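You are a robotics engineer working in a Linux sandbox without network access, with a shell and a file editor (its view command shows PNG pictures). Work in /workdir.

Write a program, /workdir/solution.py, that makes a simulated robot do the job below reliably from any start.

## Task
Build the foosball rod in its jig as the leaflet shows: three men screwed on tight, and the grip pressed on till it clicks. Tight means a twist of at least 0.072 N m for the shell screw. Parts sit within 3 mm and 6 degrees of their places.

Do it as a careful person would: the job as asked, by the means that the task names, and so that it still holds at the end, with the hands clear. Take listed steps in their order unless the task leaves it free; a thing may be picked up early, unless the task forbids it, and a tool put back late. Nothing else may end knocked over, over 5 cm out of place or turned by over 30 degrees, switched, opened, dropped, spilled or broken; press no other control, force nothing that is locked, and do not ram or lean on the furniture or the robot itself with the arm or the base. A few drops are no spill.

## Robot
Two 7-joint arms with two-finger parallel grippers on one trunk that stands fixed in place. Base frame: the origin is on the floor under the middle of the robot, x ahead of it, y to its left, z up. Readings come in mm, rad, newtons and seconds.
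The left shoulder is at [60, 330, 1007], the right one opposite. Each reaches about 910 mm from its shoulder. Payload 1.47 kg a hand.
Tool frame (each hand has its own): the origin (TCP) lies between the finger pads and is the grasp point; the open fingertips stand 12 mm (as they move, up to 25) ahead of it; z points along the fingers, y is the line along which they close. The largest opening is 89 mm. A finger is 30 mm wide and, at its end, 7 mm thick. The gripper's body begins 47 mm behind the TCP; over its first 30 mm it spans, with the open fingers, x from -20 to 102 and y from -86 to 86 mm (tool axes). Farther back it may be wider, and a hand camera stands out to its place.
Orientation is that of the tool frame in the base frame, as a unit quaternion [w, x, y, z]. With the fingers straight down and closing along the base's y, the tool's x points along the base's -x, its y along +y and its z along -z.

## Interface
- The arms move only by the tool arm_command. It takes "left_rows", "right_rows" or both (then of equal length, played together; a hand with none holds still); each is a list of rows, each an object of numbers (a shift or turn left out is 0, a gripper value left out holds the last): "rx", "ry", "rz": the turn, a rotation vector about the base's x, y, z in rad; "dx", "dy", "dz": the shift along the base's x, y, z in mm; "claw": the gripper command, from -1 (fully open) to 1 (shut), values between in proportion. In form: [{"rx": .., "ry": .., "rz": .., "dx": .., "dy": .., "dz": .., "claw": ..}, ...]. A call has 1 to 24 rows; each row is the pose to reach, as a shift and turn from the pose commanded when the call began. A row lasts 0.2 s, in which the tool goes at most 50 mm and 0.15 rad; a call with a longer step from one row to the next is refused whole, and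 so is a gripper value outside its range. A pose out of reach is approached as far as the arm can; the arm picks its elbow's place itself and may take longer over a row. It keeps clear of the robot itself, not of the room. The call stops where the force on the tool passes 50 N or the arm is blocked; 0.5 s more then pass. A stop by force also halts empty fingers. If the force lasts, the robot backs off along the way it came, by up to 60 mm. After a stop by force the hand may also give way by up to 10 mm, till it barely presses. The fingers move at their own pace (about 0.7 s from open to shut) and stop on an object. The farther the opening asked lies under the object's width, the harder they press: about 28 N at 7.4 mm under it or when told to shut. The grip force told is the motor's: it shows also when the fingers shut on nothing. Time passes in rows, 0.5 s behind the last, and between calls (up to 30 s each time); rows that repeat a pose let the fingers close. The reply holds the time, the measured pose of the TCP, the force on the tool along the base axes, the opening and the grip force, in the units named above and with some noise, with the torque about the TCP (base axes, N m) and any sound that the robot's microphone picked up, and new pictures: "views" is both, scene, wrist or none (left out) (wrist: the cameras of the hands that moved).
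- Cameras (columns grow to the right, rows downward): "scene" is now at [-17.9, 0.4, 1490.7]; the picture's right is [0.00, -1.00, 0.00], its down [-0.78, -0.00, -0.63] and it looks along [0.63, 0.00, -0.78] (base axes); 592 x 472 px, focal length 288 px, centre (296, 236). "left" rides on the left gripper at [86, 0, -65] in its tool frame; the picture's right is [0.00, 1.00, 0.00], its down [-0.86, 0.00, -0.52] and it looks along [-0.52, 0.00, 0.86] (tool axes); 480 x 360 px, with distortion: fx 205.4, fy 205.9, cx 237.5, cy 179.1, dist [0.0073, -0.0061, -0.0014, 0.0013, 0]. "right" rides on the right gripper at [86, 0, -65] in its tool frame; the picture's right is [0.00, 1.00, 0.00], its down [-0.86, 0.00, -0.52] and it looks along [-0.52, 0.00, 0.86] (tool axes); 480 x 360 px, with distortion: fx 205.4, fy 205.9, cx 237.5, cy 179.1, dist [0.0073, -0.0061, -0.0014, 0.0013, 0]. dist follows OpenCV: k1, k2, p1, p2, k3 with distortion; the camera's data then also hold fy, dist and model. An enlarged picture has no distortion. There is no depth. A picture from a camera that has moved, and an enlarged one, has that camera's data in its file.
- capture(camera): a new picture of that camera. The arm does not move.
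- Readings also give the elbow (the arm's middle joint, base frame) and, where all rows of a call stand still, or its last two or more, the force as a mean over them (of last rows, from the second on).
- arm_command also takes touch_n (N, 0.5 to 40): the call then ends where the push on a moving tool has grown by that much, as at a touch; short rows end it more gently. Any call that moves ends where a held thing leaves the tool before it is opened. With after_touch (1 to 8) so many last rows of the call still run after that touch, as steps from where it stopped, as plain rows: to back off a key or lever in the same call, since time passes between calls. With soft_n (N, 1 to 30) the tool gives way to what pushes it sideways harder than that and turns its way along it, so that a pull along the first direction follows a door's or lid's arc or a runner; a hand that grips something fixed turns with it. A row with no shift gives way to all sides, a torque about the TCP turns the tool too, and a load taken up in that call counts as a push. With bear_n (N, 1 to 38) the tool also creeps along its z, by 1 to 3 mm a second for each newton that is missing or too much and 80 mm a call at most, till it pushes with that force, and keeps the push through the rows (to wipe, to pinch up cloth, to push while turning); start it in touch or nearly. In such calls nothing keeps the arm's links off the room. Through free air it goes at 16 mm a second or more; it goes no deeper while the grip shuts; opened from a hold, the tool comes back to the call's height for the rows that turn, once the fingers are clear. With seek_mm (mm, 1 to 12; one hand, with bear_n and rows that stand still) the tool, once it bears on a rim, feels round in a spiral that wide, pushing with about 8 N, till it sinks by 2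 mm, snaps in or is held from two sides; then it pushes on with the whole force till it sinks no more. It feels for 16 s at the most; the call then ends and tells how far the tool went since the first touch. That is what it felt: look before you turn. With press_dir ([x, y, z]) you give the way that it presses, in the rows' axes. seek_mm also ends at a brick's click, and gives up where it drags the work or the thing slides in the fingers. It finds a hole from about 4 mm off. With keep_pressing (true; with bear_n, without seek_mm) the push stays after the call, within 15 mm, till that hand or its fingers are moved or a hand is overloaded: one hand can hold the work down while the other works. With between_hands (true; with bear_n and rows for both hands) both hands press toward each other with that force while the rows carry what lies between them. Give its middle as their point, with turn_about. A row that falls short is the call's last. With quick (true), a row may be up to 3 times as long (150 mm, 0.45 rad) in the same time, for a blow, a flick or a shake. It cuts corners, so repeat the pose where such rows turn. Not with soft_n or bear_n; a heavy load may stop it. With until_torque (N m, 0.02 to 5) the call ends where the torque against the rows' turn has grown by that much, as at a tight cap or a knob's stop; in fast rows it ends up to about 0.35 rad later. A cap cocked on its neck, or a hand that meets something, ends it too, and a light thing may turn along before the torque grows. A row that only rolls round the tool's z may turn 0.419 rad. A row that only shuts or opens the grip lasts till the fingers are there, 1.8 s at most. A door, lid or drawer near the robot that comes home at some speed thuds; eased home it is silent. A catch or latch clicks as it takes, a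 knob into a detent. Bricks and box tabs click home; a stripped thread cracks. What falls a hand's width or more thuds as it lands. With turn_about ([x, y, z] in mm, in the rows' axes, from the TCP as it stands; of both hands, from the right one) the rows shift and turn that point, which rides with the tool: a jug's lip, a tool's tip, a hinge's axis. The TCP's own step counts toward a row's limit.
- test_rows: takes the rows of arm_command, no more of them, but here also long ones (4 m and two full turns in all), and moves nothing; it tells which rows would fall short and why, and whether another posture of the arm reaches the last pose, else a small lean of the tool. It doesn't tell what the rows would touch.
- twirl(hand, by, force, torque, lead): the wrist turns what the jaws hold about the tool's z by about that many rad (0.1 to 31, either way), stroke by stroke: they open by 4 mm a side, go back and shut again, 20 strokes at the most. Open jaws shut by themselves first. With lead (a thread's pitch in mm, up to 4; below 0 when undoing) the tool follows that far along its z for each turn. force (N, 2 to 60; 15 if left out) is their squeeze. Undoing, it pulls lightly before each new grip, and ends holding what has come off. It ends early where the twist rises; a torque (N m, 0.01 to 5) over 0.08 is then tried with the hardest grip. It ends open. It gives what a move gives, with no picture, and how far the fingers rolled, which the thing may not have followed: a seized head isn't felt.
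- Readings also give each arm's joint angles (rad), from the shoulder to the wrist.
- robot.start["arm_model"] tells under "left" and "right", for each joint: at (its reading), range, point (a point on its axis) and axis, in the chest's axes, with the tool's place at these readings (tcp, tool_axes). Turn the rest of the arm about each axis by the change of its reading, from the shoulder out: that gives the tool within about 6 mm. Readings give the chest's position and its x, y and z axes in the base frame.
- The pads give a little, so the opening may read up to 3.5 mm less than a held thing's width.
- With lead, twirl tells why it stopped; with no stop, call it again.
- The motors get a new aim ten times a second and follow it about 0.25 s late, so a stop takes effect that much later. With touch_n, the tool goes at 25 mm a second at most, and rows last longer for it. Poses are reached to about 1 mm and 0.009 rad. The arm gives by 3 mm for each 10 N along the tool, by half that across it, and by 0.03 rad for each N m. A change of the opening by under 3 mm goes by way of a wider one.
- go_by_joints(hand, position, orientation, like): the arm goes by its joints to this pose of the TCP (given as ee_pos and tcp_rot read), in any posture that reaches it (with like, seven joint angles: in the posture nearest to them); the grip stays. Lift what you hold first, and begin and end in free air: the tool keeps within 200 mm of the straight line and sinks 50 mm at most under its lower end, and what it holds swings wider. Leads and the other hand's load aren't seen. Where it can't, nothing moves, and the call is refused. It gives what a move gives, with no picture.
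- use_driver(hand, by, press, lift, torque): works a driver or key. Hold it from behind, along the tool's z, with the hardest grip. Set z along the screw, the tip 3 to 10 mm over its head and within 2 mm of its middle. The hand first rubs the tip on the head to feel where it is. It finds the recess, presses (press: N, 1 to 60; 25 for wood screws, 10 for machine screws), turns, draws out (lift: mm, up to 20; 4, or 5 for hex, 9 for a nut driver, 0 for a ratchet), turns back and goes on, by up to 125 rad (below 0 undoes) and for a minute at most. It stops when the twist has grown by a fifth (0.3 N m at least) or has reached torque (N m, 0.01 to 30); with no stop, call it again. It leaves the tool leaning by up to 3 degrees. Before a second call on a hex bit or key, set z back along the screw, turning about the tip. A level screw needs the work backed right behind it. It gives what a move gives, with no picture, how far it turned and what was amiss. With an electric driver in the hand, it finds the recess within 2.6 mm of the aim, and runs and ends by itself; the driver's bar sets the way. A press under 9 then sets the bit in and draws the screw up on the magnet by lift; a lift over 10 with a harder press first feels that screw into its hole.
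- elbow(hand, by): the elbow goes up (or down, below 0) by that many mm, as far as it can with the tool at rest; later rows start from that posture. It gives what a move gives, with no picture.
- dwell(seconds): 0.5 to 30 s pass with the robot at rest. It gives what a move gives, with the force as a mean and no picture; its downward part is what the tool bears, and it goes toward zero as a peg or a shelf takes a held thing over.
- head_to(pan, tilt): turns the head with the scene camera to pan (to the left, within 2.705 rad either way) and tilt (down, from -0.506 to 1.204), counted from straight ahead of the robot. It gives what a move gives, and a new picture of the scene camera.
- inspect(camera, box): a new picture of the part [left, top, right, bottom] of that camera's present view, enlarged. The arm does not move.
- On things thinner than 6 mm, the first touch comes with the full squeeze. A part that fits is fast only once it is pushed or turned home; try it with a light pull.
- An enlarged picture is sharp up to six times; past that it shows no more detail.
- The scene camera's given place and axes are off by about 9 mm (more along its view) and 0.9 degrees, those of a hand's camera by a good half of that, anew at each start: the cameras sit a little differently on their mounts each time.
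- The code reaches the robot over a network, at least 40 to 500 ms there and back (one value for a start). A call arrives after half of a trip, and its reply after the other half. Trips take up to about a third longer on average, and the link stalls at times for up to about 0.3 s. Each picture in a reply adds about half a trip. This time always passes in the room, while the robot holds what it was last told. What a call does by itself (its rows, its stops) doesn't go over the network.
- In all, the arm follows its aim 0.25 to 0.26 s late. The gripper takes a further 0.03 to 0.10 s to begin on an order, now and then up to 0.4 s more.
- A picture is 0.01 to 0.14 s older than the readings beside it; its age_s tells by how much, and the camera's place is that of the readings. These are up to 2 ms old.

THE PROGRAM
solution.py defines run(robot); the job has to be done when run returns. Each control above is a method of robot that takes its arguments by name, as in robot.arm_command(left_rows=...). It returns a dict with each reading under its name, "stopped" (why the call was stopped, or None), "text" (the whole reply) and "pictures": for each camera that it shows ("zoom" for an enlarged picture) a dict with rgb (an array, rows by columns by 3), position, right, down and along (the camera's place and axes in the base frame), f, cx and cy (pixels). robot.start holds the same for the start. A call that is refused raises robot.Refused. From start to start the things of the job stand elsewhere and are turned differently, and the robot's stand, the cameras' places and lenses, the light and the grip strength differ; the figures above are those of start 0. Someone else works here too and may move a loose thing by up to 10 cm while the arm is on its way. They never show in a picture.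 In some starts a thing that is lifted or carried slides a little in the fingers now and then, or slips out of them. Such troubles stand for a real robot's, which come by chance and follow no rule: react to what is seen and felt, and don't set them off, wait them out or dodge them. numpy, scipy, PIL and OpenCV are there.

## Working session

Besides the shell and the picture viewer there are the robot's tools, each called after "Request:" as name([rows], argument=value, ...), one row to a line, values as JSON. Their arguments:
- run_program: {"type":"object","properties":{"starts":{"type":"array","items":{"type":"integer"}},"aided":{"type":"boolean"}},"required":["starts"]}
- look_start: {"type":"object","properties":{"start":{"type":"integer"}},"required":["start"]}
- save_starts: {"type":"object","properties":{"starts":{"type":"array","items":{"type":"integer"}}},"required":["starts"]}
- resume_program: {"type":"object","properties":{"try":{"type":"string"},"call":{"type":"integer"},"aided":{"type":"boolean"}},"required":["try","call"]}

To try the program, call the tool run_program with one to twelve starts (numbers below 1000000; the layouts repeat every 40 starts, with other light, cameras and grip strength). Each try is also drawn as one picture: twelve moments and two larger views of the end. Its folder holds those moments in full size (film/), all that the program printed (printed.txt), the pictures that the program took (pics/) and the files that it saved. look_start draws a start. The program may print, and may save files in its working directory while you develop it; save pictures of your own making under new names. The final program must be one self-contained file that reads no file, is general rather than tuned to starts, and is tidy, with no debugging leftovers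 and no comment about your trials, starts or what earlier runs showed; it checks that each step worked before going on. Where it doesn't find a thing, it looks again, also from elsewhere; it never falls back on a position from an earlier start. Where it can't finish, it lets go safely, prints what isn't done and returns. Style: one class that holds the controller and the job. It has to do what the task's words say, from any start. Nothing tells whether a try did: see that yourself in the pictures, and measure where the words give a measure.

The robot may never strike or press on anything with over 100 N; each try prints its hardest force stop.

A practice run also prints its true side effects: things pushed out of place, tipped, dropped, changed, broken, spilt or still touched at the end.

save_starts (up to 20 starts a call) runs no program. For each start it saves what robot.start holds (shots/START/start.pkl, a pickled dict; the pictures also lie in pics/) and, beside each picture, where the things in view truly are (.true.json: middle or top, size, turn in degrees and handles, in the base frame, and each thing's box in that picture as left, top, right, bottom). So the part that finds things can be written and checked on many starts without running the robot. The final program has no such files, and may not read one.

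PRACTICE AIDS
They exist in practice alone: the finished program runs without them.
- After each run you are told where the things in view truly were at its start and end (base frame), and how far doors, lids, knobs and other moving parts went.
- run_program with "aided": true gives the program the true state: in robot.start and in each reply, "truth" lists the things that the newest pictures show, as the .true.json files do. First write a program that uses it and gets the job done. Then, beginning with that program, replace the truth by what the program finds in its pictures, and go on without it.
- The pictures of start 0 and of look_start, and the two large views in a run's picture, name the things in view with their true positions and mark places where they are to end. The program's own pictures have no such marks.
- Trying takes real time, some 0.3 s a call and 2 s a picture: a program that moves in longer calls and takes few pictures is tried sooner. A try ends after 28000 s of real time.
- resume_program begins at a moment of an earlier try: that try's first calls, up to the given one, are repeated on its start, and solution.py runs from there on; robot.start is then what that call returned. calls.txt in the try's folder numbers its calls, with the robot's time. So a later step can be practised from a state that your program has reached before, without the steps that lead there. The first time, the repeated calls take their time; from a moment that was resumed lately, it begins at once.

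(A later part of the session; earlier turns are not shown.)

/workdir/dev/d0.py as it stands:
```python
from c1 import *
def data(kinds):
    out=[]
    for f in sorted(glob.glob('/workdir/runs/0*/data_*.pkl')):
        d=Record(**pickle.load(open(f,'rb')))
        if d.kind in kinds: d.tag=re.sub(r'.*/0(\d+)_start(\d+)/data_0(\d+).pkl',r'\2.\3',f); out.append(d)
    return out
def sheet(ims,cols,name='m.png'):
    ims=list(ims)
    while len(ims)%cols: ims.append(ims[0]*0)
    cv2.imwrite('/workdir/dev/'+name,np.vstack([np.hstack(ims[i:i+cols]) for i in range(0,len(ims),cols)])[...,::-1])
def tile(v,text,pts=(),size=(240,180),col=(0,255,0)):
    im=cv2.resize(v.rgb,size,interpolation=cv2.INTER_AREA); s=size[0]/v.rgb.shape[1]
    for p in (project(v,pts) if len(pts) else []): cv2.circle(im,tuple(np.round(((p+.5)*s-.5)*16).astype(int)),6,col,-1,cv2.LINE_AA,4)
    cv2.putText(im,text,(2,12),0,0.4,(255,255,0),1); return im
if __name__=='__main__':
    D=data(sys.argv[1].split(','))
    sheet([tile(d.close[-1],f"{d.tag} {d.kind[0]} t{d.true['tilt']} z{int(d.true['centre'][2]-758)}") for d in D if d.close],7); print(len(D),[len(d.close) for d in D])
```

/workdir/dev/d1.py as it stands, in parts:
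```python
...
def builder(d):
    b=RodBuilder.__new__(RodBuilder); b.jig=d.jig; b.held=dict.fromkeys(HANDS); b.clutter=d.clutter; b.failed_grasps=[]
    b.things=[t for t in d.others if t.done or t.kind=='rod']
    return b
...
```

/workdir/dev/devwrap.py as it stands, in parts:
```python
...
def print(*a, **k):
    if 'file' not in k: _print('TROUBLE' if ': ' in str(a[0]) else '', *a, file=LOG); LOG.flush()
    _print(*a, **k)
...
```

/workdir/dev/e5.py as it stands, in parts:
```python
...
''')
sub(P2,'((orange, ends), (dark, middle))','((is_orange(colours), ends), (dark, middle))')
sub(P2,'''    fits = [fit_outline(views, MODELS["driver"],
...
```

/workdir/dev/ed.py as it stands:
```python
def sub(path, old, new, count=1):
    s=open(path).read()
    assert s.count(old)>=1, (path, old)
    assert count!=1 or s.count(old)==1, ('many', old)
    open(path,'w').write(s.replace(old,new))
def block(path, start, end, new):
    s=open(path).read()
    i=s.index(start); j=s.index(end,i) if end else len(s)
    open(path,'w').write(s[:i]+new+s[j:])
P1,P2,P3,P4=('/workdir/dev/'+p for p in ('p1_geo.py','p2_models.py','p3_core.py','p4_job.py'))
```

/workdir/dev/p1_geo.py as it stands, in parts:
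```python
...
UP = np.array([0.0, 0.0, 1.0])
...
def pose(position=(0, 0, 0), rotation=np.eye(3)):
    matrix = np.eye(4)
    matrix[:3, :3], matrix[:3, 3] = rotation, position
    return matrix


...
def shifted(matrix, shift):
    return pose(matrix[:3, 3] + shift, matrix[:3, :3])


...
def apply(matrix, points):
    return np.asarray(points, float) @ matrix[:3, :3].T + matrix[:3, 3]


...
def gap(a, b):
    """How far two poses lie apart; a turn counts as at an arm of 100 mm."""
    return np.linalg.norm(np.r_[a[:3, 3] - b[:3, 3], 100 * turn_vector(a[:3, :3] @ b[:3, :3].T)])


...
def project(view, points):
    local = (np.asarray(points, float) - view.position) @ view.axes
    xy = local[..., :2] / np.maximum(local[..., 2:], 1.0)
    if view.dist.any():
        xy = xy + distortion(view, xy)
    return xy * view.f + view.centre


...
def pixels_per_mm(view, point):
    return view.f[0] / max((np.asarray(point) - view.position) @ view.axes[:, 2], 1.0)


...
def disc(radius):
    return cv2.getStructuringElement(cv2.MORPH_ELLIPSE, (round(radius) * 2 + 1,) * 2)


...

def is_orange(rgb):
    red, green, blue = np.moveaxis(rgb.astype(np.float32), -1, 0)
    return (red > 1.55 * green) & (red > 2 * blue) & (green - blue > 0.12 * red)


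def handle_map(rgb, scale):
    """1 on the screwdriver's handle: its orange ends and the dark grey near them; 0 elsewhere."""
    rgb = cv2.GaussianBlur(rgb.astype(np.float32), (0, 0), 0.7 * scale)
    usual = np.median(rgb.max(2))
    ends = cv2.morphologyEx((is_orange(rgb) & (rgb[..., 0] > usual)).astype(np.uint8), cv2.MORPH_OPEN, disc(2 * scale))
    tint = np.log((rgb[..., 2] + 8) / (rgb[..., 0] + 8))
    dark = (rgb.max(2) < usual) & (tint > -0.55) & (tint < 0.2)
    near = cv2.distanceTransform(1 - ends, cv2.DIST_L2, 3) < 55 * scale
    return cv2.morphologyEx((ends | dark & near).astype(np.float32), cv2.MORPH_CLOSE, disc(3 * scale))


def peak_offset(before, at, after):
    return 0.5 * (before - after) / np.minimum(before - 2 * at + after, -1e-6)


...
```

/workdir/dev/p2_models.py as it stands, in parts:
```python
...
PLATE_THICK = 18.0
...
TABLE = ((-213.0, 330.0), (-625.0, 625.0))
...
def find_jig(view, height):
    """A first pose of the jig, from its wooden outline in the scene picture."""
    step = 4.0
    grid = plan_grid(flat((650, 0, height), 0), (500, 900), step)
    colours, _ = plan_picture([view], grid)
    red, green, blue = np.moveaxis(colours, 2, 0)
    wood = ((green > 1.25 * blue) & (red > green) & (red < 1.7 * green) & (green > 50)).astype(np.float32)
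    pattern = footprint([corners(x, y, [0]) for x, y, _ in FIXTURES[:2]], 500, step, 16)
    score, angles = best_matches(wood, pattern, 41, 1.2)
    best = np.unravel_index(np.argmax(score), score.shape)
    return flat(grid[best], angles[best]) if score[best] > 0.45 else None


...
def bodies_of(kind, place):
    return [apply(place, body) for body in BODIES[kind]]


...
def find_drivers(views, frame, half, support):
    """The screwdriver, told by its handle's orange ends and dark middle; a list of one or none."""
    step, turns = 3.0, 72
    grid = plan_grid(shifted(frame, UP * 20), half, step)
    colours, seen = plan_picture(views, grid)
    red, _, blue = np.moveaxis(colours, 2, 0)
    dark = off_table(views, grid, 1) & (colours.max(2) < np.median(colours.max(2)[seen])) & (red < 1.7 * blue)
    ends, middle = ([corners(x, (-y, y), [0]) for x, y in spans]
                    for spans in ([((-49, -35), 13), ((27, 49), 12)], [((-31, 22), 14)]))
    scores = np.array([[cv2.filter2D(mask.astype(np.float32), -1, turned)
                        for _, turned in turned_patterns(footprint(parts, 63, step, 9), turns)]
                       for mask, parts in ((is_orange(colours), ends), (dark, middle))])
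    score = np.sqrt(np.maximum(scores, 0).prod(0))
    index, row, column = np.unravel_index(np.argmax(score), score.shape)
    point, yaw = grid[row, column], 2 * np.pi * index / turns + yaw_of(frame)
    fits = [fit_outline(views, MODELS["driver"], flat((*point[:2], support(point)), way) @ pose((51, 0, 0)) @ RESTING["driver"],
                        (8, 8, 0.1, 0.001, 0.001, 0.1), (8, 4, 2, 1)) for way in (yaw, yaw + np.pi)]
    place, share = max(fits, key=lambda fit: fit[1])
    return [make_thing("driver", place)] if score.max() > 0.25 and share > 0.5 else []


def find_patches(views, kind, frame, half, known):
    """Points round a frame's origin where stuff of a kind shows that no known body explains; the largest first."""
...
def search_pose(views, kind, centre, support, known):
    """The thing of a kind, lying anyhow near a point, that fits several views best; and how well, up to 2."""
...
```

View /workdir/dev/m.png

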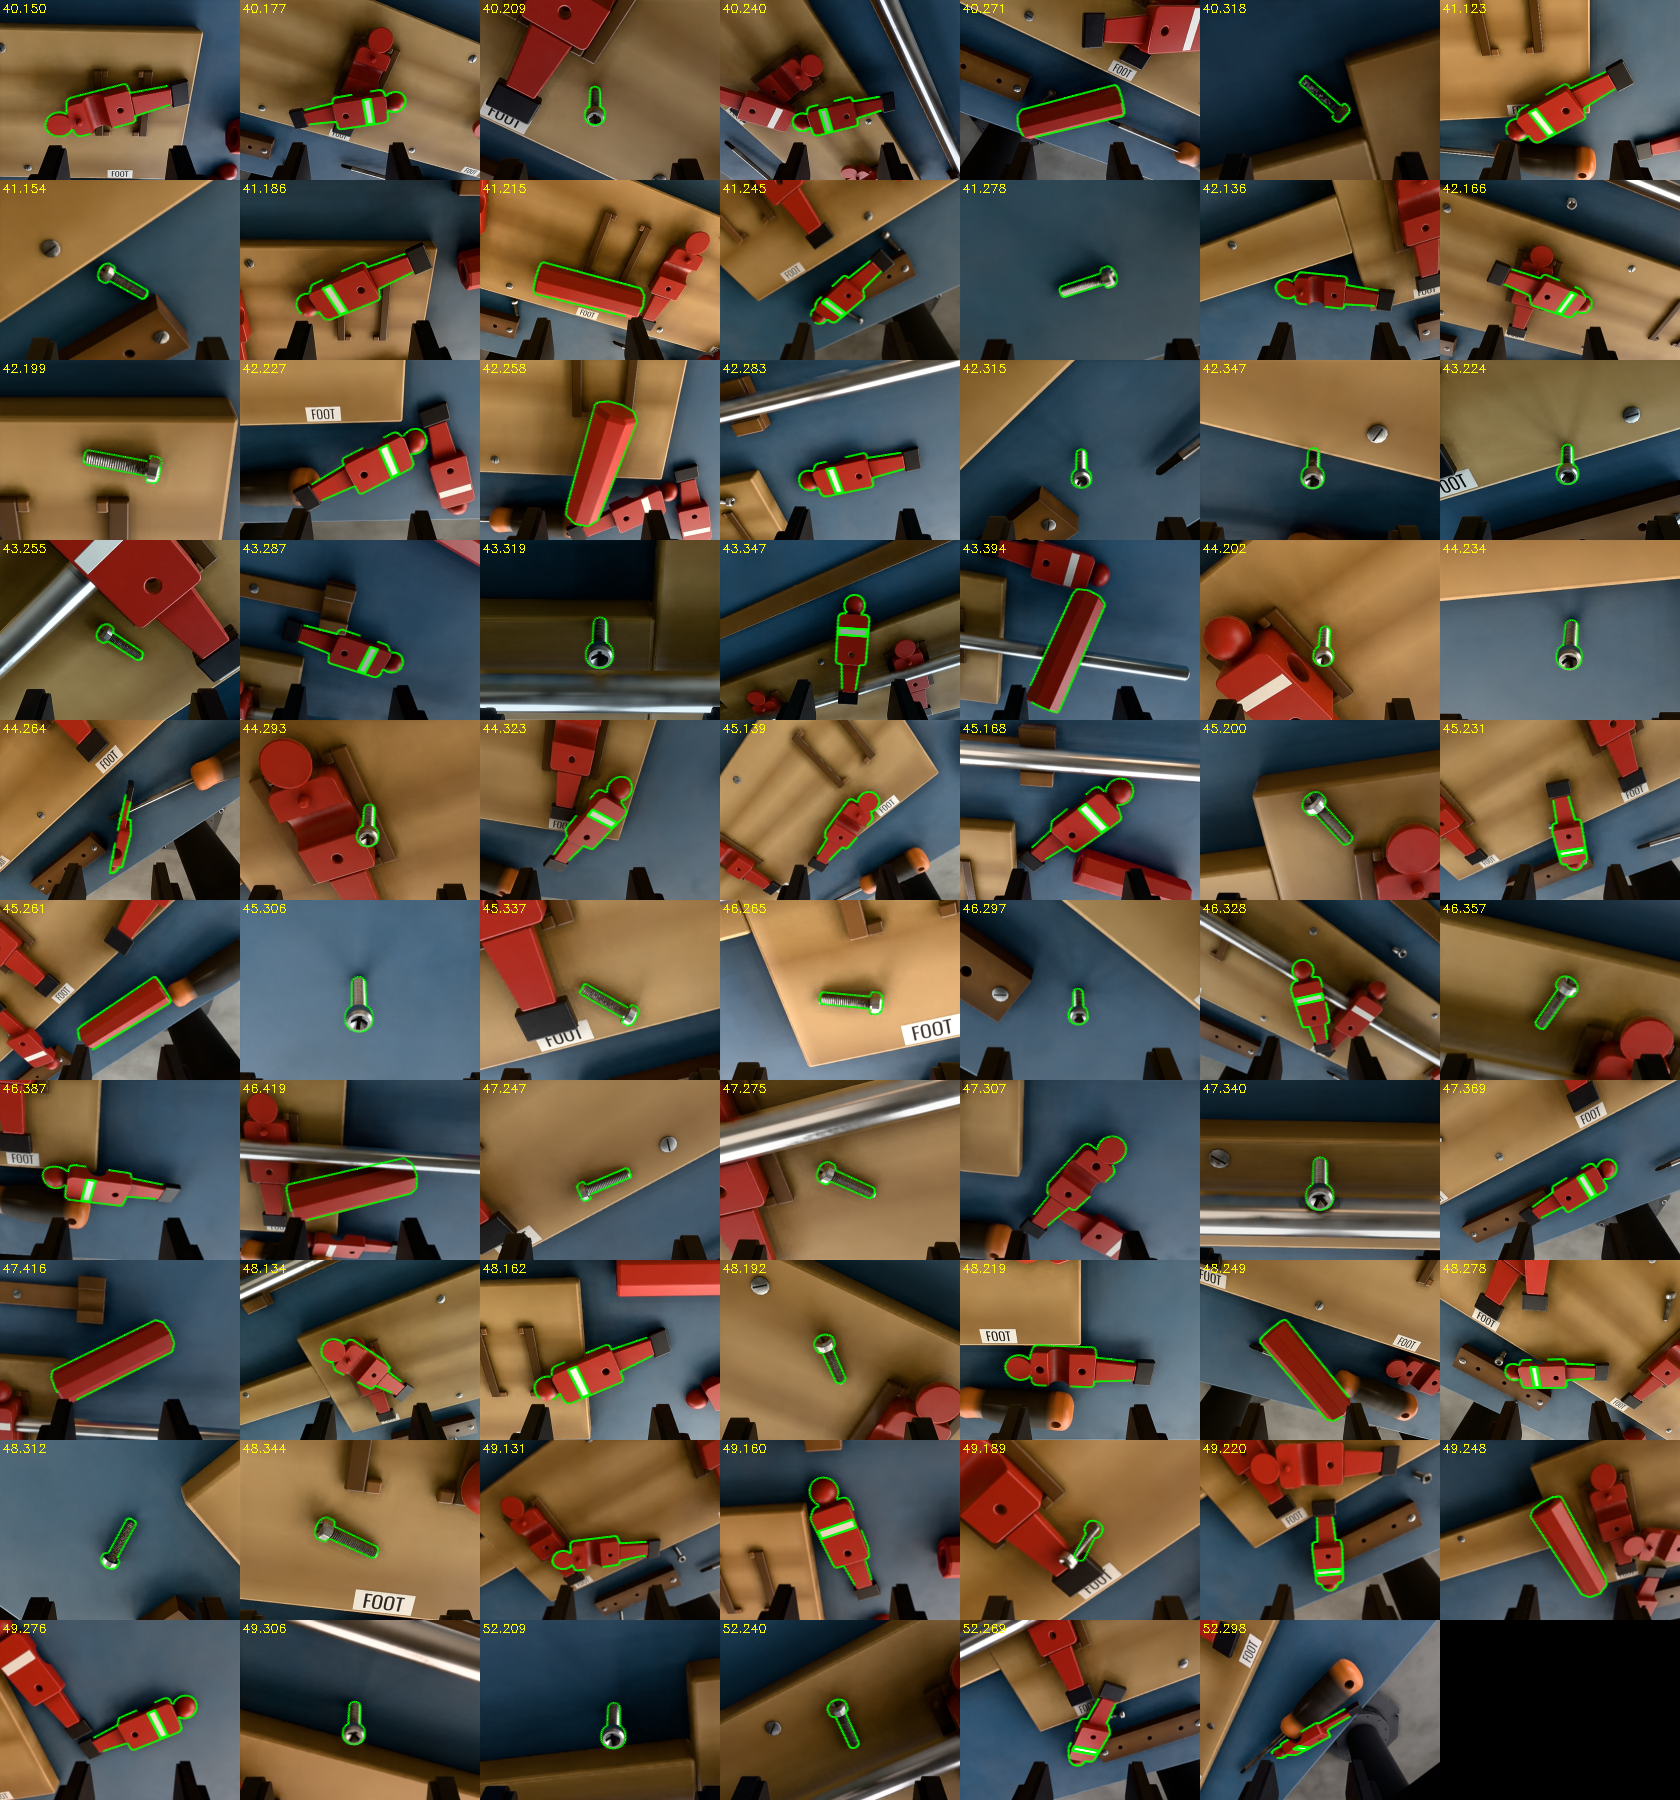

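```bash
cd /workdir/dev; cat > d6.py <<'EOF'
from d1 import *
ims=[]
for d in data(['front','back','grip']):
    dr=[t for t in d.others if t.kind=='driver']
    if not dr: continue
    c=apply(dr[0].pose,(-50,0,0))
    if np.linalg.norm(c-d.true['centre'])<90:
        b=builder(d)
        known=[x for t in d.others if t.kind!='driver' for x in bodies_of(t.kind,t.pose)]
        f,s=search_pose(d.close,'driver',c+(15,-10,10),b.support,known); print(d.tag,round(s,2),round(f.share,2),round(gap(f.pose,dr[0].pose),1),np.round((f.pose-dr[0].pose)[:3,3],1))
        table=shifted(d.jig,-UP*PLATE_THICK)
        print('   ',[np.round(p-c) for p in find_patches(d.scene,'driver',table@pose((*np.mean(TABLE,1),0)),np.ptp(TABLE,axis=1)/2,known)[:4]])
        for v in d.close[:2]:
            m=handle_map(v.rgb,pixels_per_mm(v,c))
            ims+=[tile(v,d.tag),tile(Record(**{**vars(v),'rgb':np.repeat((m*255).astype(np.uint8)[...,None],3,2)}),'')]
        v=max(d.scene,key=lambda v:-abs(project(v,c)[0]-296)); m=handle_map(v.rgb,pixels_per_mm(v,c))
        ims+=[tile(v,d.tag),tile(Record(**{**vars(v),'rgb':np.repeat((m*255).astype(np.uint8)[...,None],3,2)}),'')]
sheet(ims[:36],6)
EOF
python3 d6.py
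```

```text
41.123 1.08 0.63 16.4 [ 2.9 -1.1  2. ]
    [array([139., 344.,   1.]), array([ -7., -28.,   1.]), array([ -7., -28.,   1.]), array([140., 132.,   1.])]
46.387 1.32 0.85 13.5 [ 4.1 -1.  -1.5]
    [array([1., 1., 2.]), array([ 0., -7.,  2.]), array([ 12., 653.,   2.]), array([-31., 606.,   2.])]
48.219 1.44 0.94 5.7 [ 1.3 -0.9 -1. ]
    [array([ -4., -22.,   2.]), array([ -4., -19.,   2.]), array([-1., 37.,  2.]), array([-3., 29.,  2.])]
48.249 0.97 0.3 318.2 [ -4.6 -58.7  17.1]
    [array([ -4., -18.,   2.]), array([ -5., -18.,   2.]), array([ 11., 370.,   2.]), array([34., 83.,  2.])]
52.298 1.58 0.84 15.4 [ 1.9 -1.1 -1.7]
    [array([ -8., -21.,   1.]), array([ -8., -20.,   1.])]
```

View /workdir/dev/m.png

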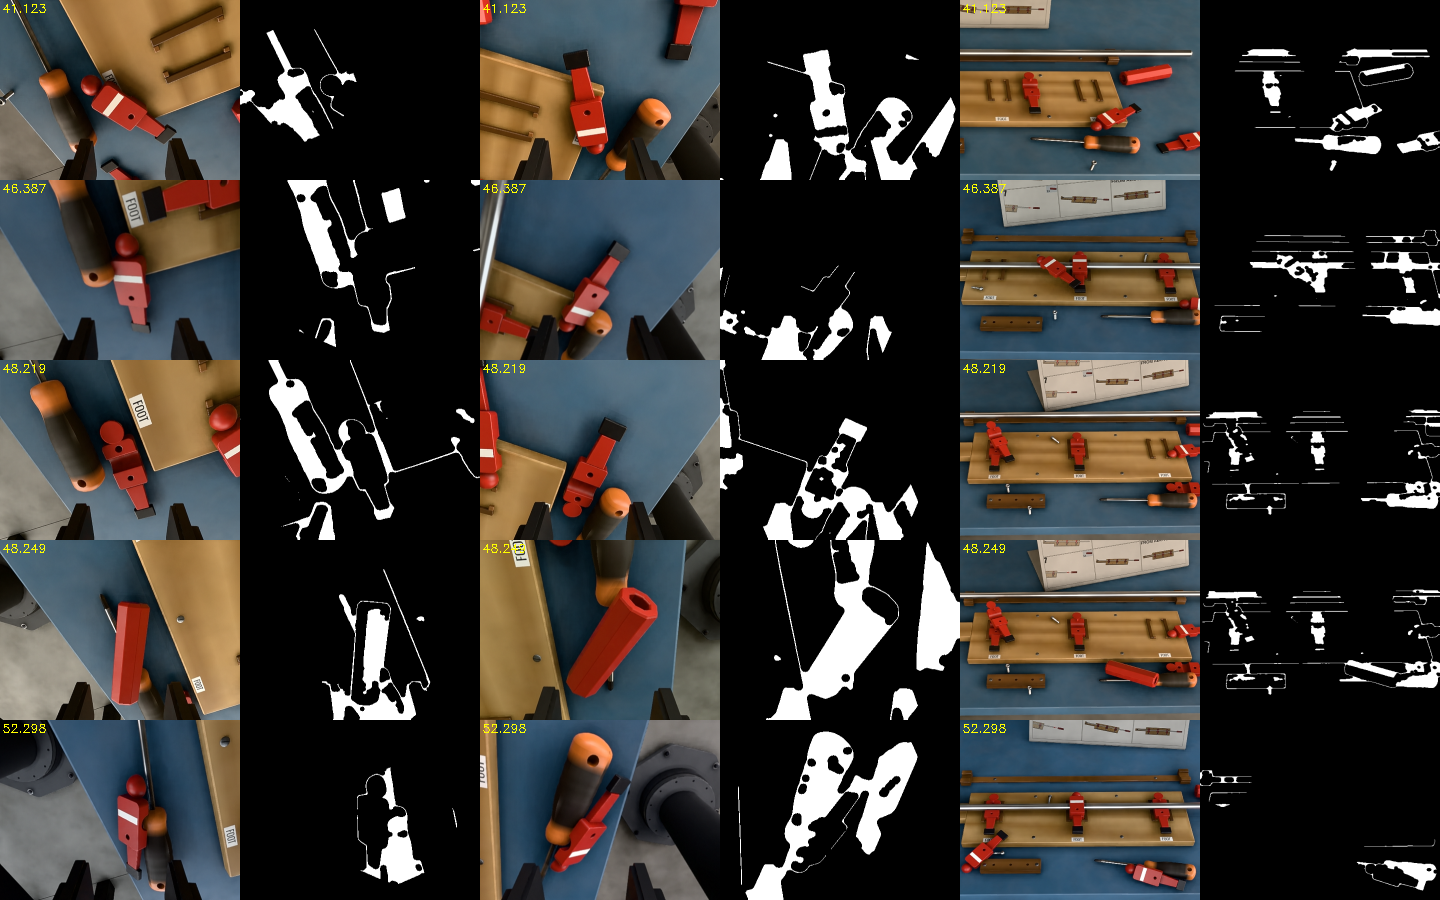

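```bash
cd /workdir/dev; cat > e6.py <<'EOF'
from ed import *
block(P1,'def is_orange(','def peak_offset','''def handle_map(rgb, scale):
    """1 on the screwdriver's handle: its orange ends and the dark grey near them; 0 elsewhere."""
    rgb = cv2.GaussianBlur(rgb.astype(np.float32), (0, 0), 0.7 * scale)
    red, green, blue = np.moveaxis(rgb, 2, 0)
    orange = (red > 1.55 * green) & (green - blue > 0.21 * red) & (red > np.median(rgb.max(2)))
    orange = cv2.morphologyEx(orange.astype(np.uint8), cv2.MORPH_OPEN, disc(3 * scale))
    grey = (red < 2 * blue + 8) & (blue < 1.2 * red + 2) & (red < 1.3 * np.median(rgb.max(2)))
    handle = orange | grey & (cv2.distanceTransform(1 - orange, cv2.DIST_L2, 3) < 50 * scale)
    handle = cv2.morphologyEx(handle.astype(np.float32), cv2.MORPH_OPEN, disc(2 * scale))
    return cv2.morphologyEx(handle, cv2.MORPH_CLOSE, disc(4 * scale))


''')
sub(P2,'''    red, _, blue = np.moveaxis(colours, 2, 0)
''','''    red, green, blue = np.moveaxis(colours, 2, 0)
    orange = (red > 1.55 * green) & (red > 2 * blue) & (green - blue > 0.12 * red)
''')
sub(P2,'((is_orange(colours), ends), (dark, middle))','((orange, ends), (dark, middle))')
EOF
python3 e6.py; python3 d6.py
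```

```text
41.123 0.78 0.36 76.6 [10.3  2.9 15. ]
    [array([ -5., -23.,   1.]), array([ -5., -24.,   1.]), array([ 0., 34.,  1.]), array([  0., 320.,   1.])]
46.387 1.29 0.85 17.2 [ 4.1 -1.  -1.1]
    [array([ 0., -5.,  2.]), array([ -1., -17.,   2.])]
48.219 1.38 0.94 3.8 [ 1.3 -0.9 -0.9]
    [array([ -4., -12.,   2.]), array([ -3., -17.,   2.]), array([  9., 362.,   2.]), array([  9., 358.,   2.])]
48.249 0.97 0.37 315.2 [ -40.2 -120.3   -4.8]
    [array([-3., -9.,  2.]), array([-3., -9.,  2.]), array([  9., 363.,   2.]), array([  9., 359.,   2.])]
52.298 1.25 0.68 42.5 [  0.9   5.  -11.3]
    [array([ -6., -21.,   1.]), array([ -7., -21.,   1.])]
```

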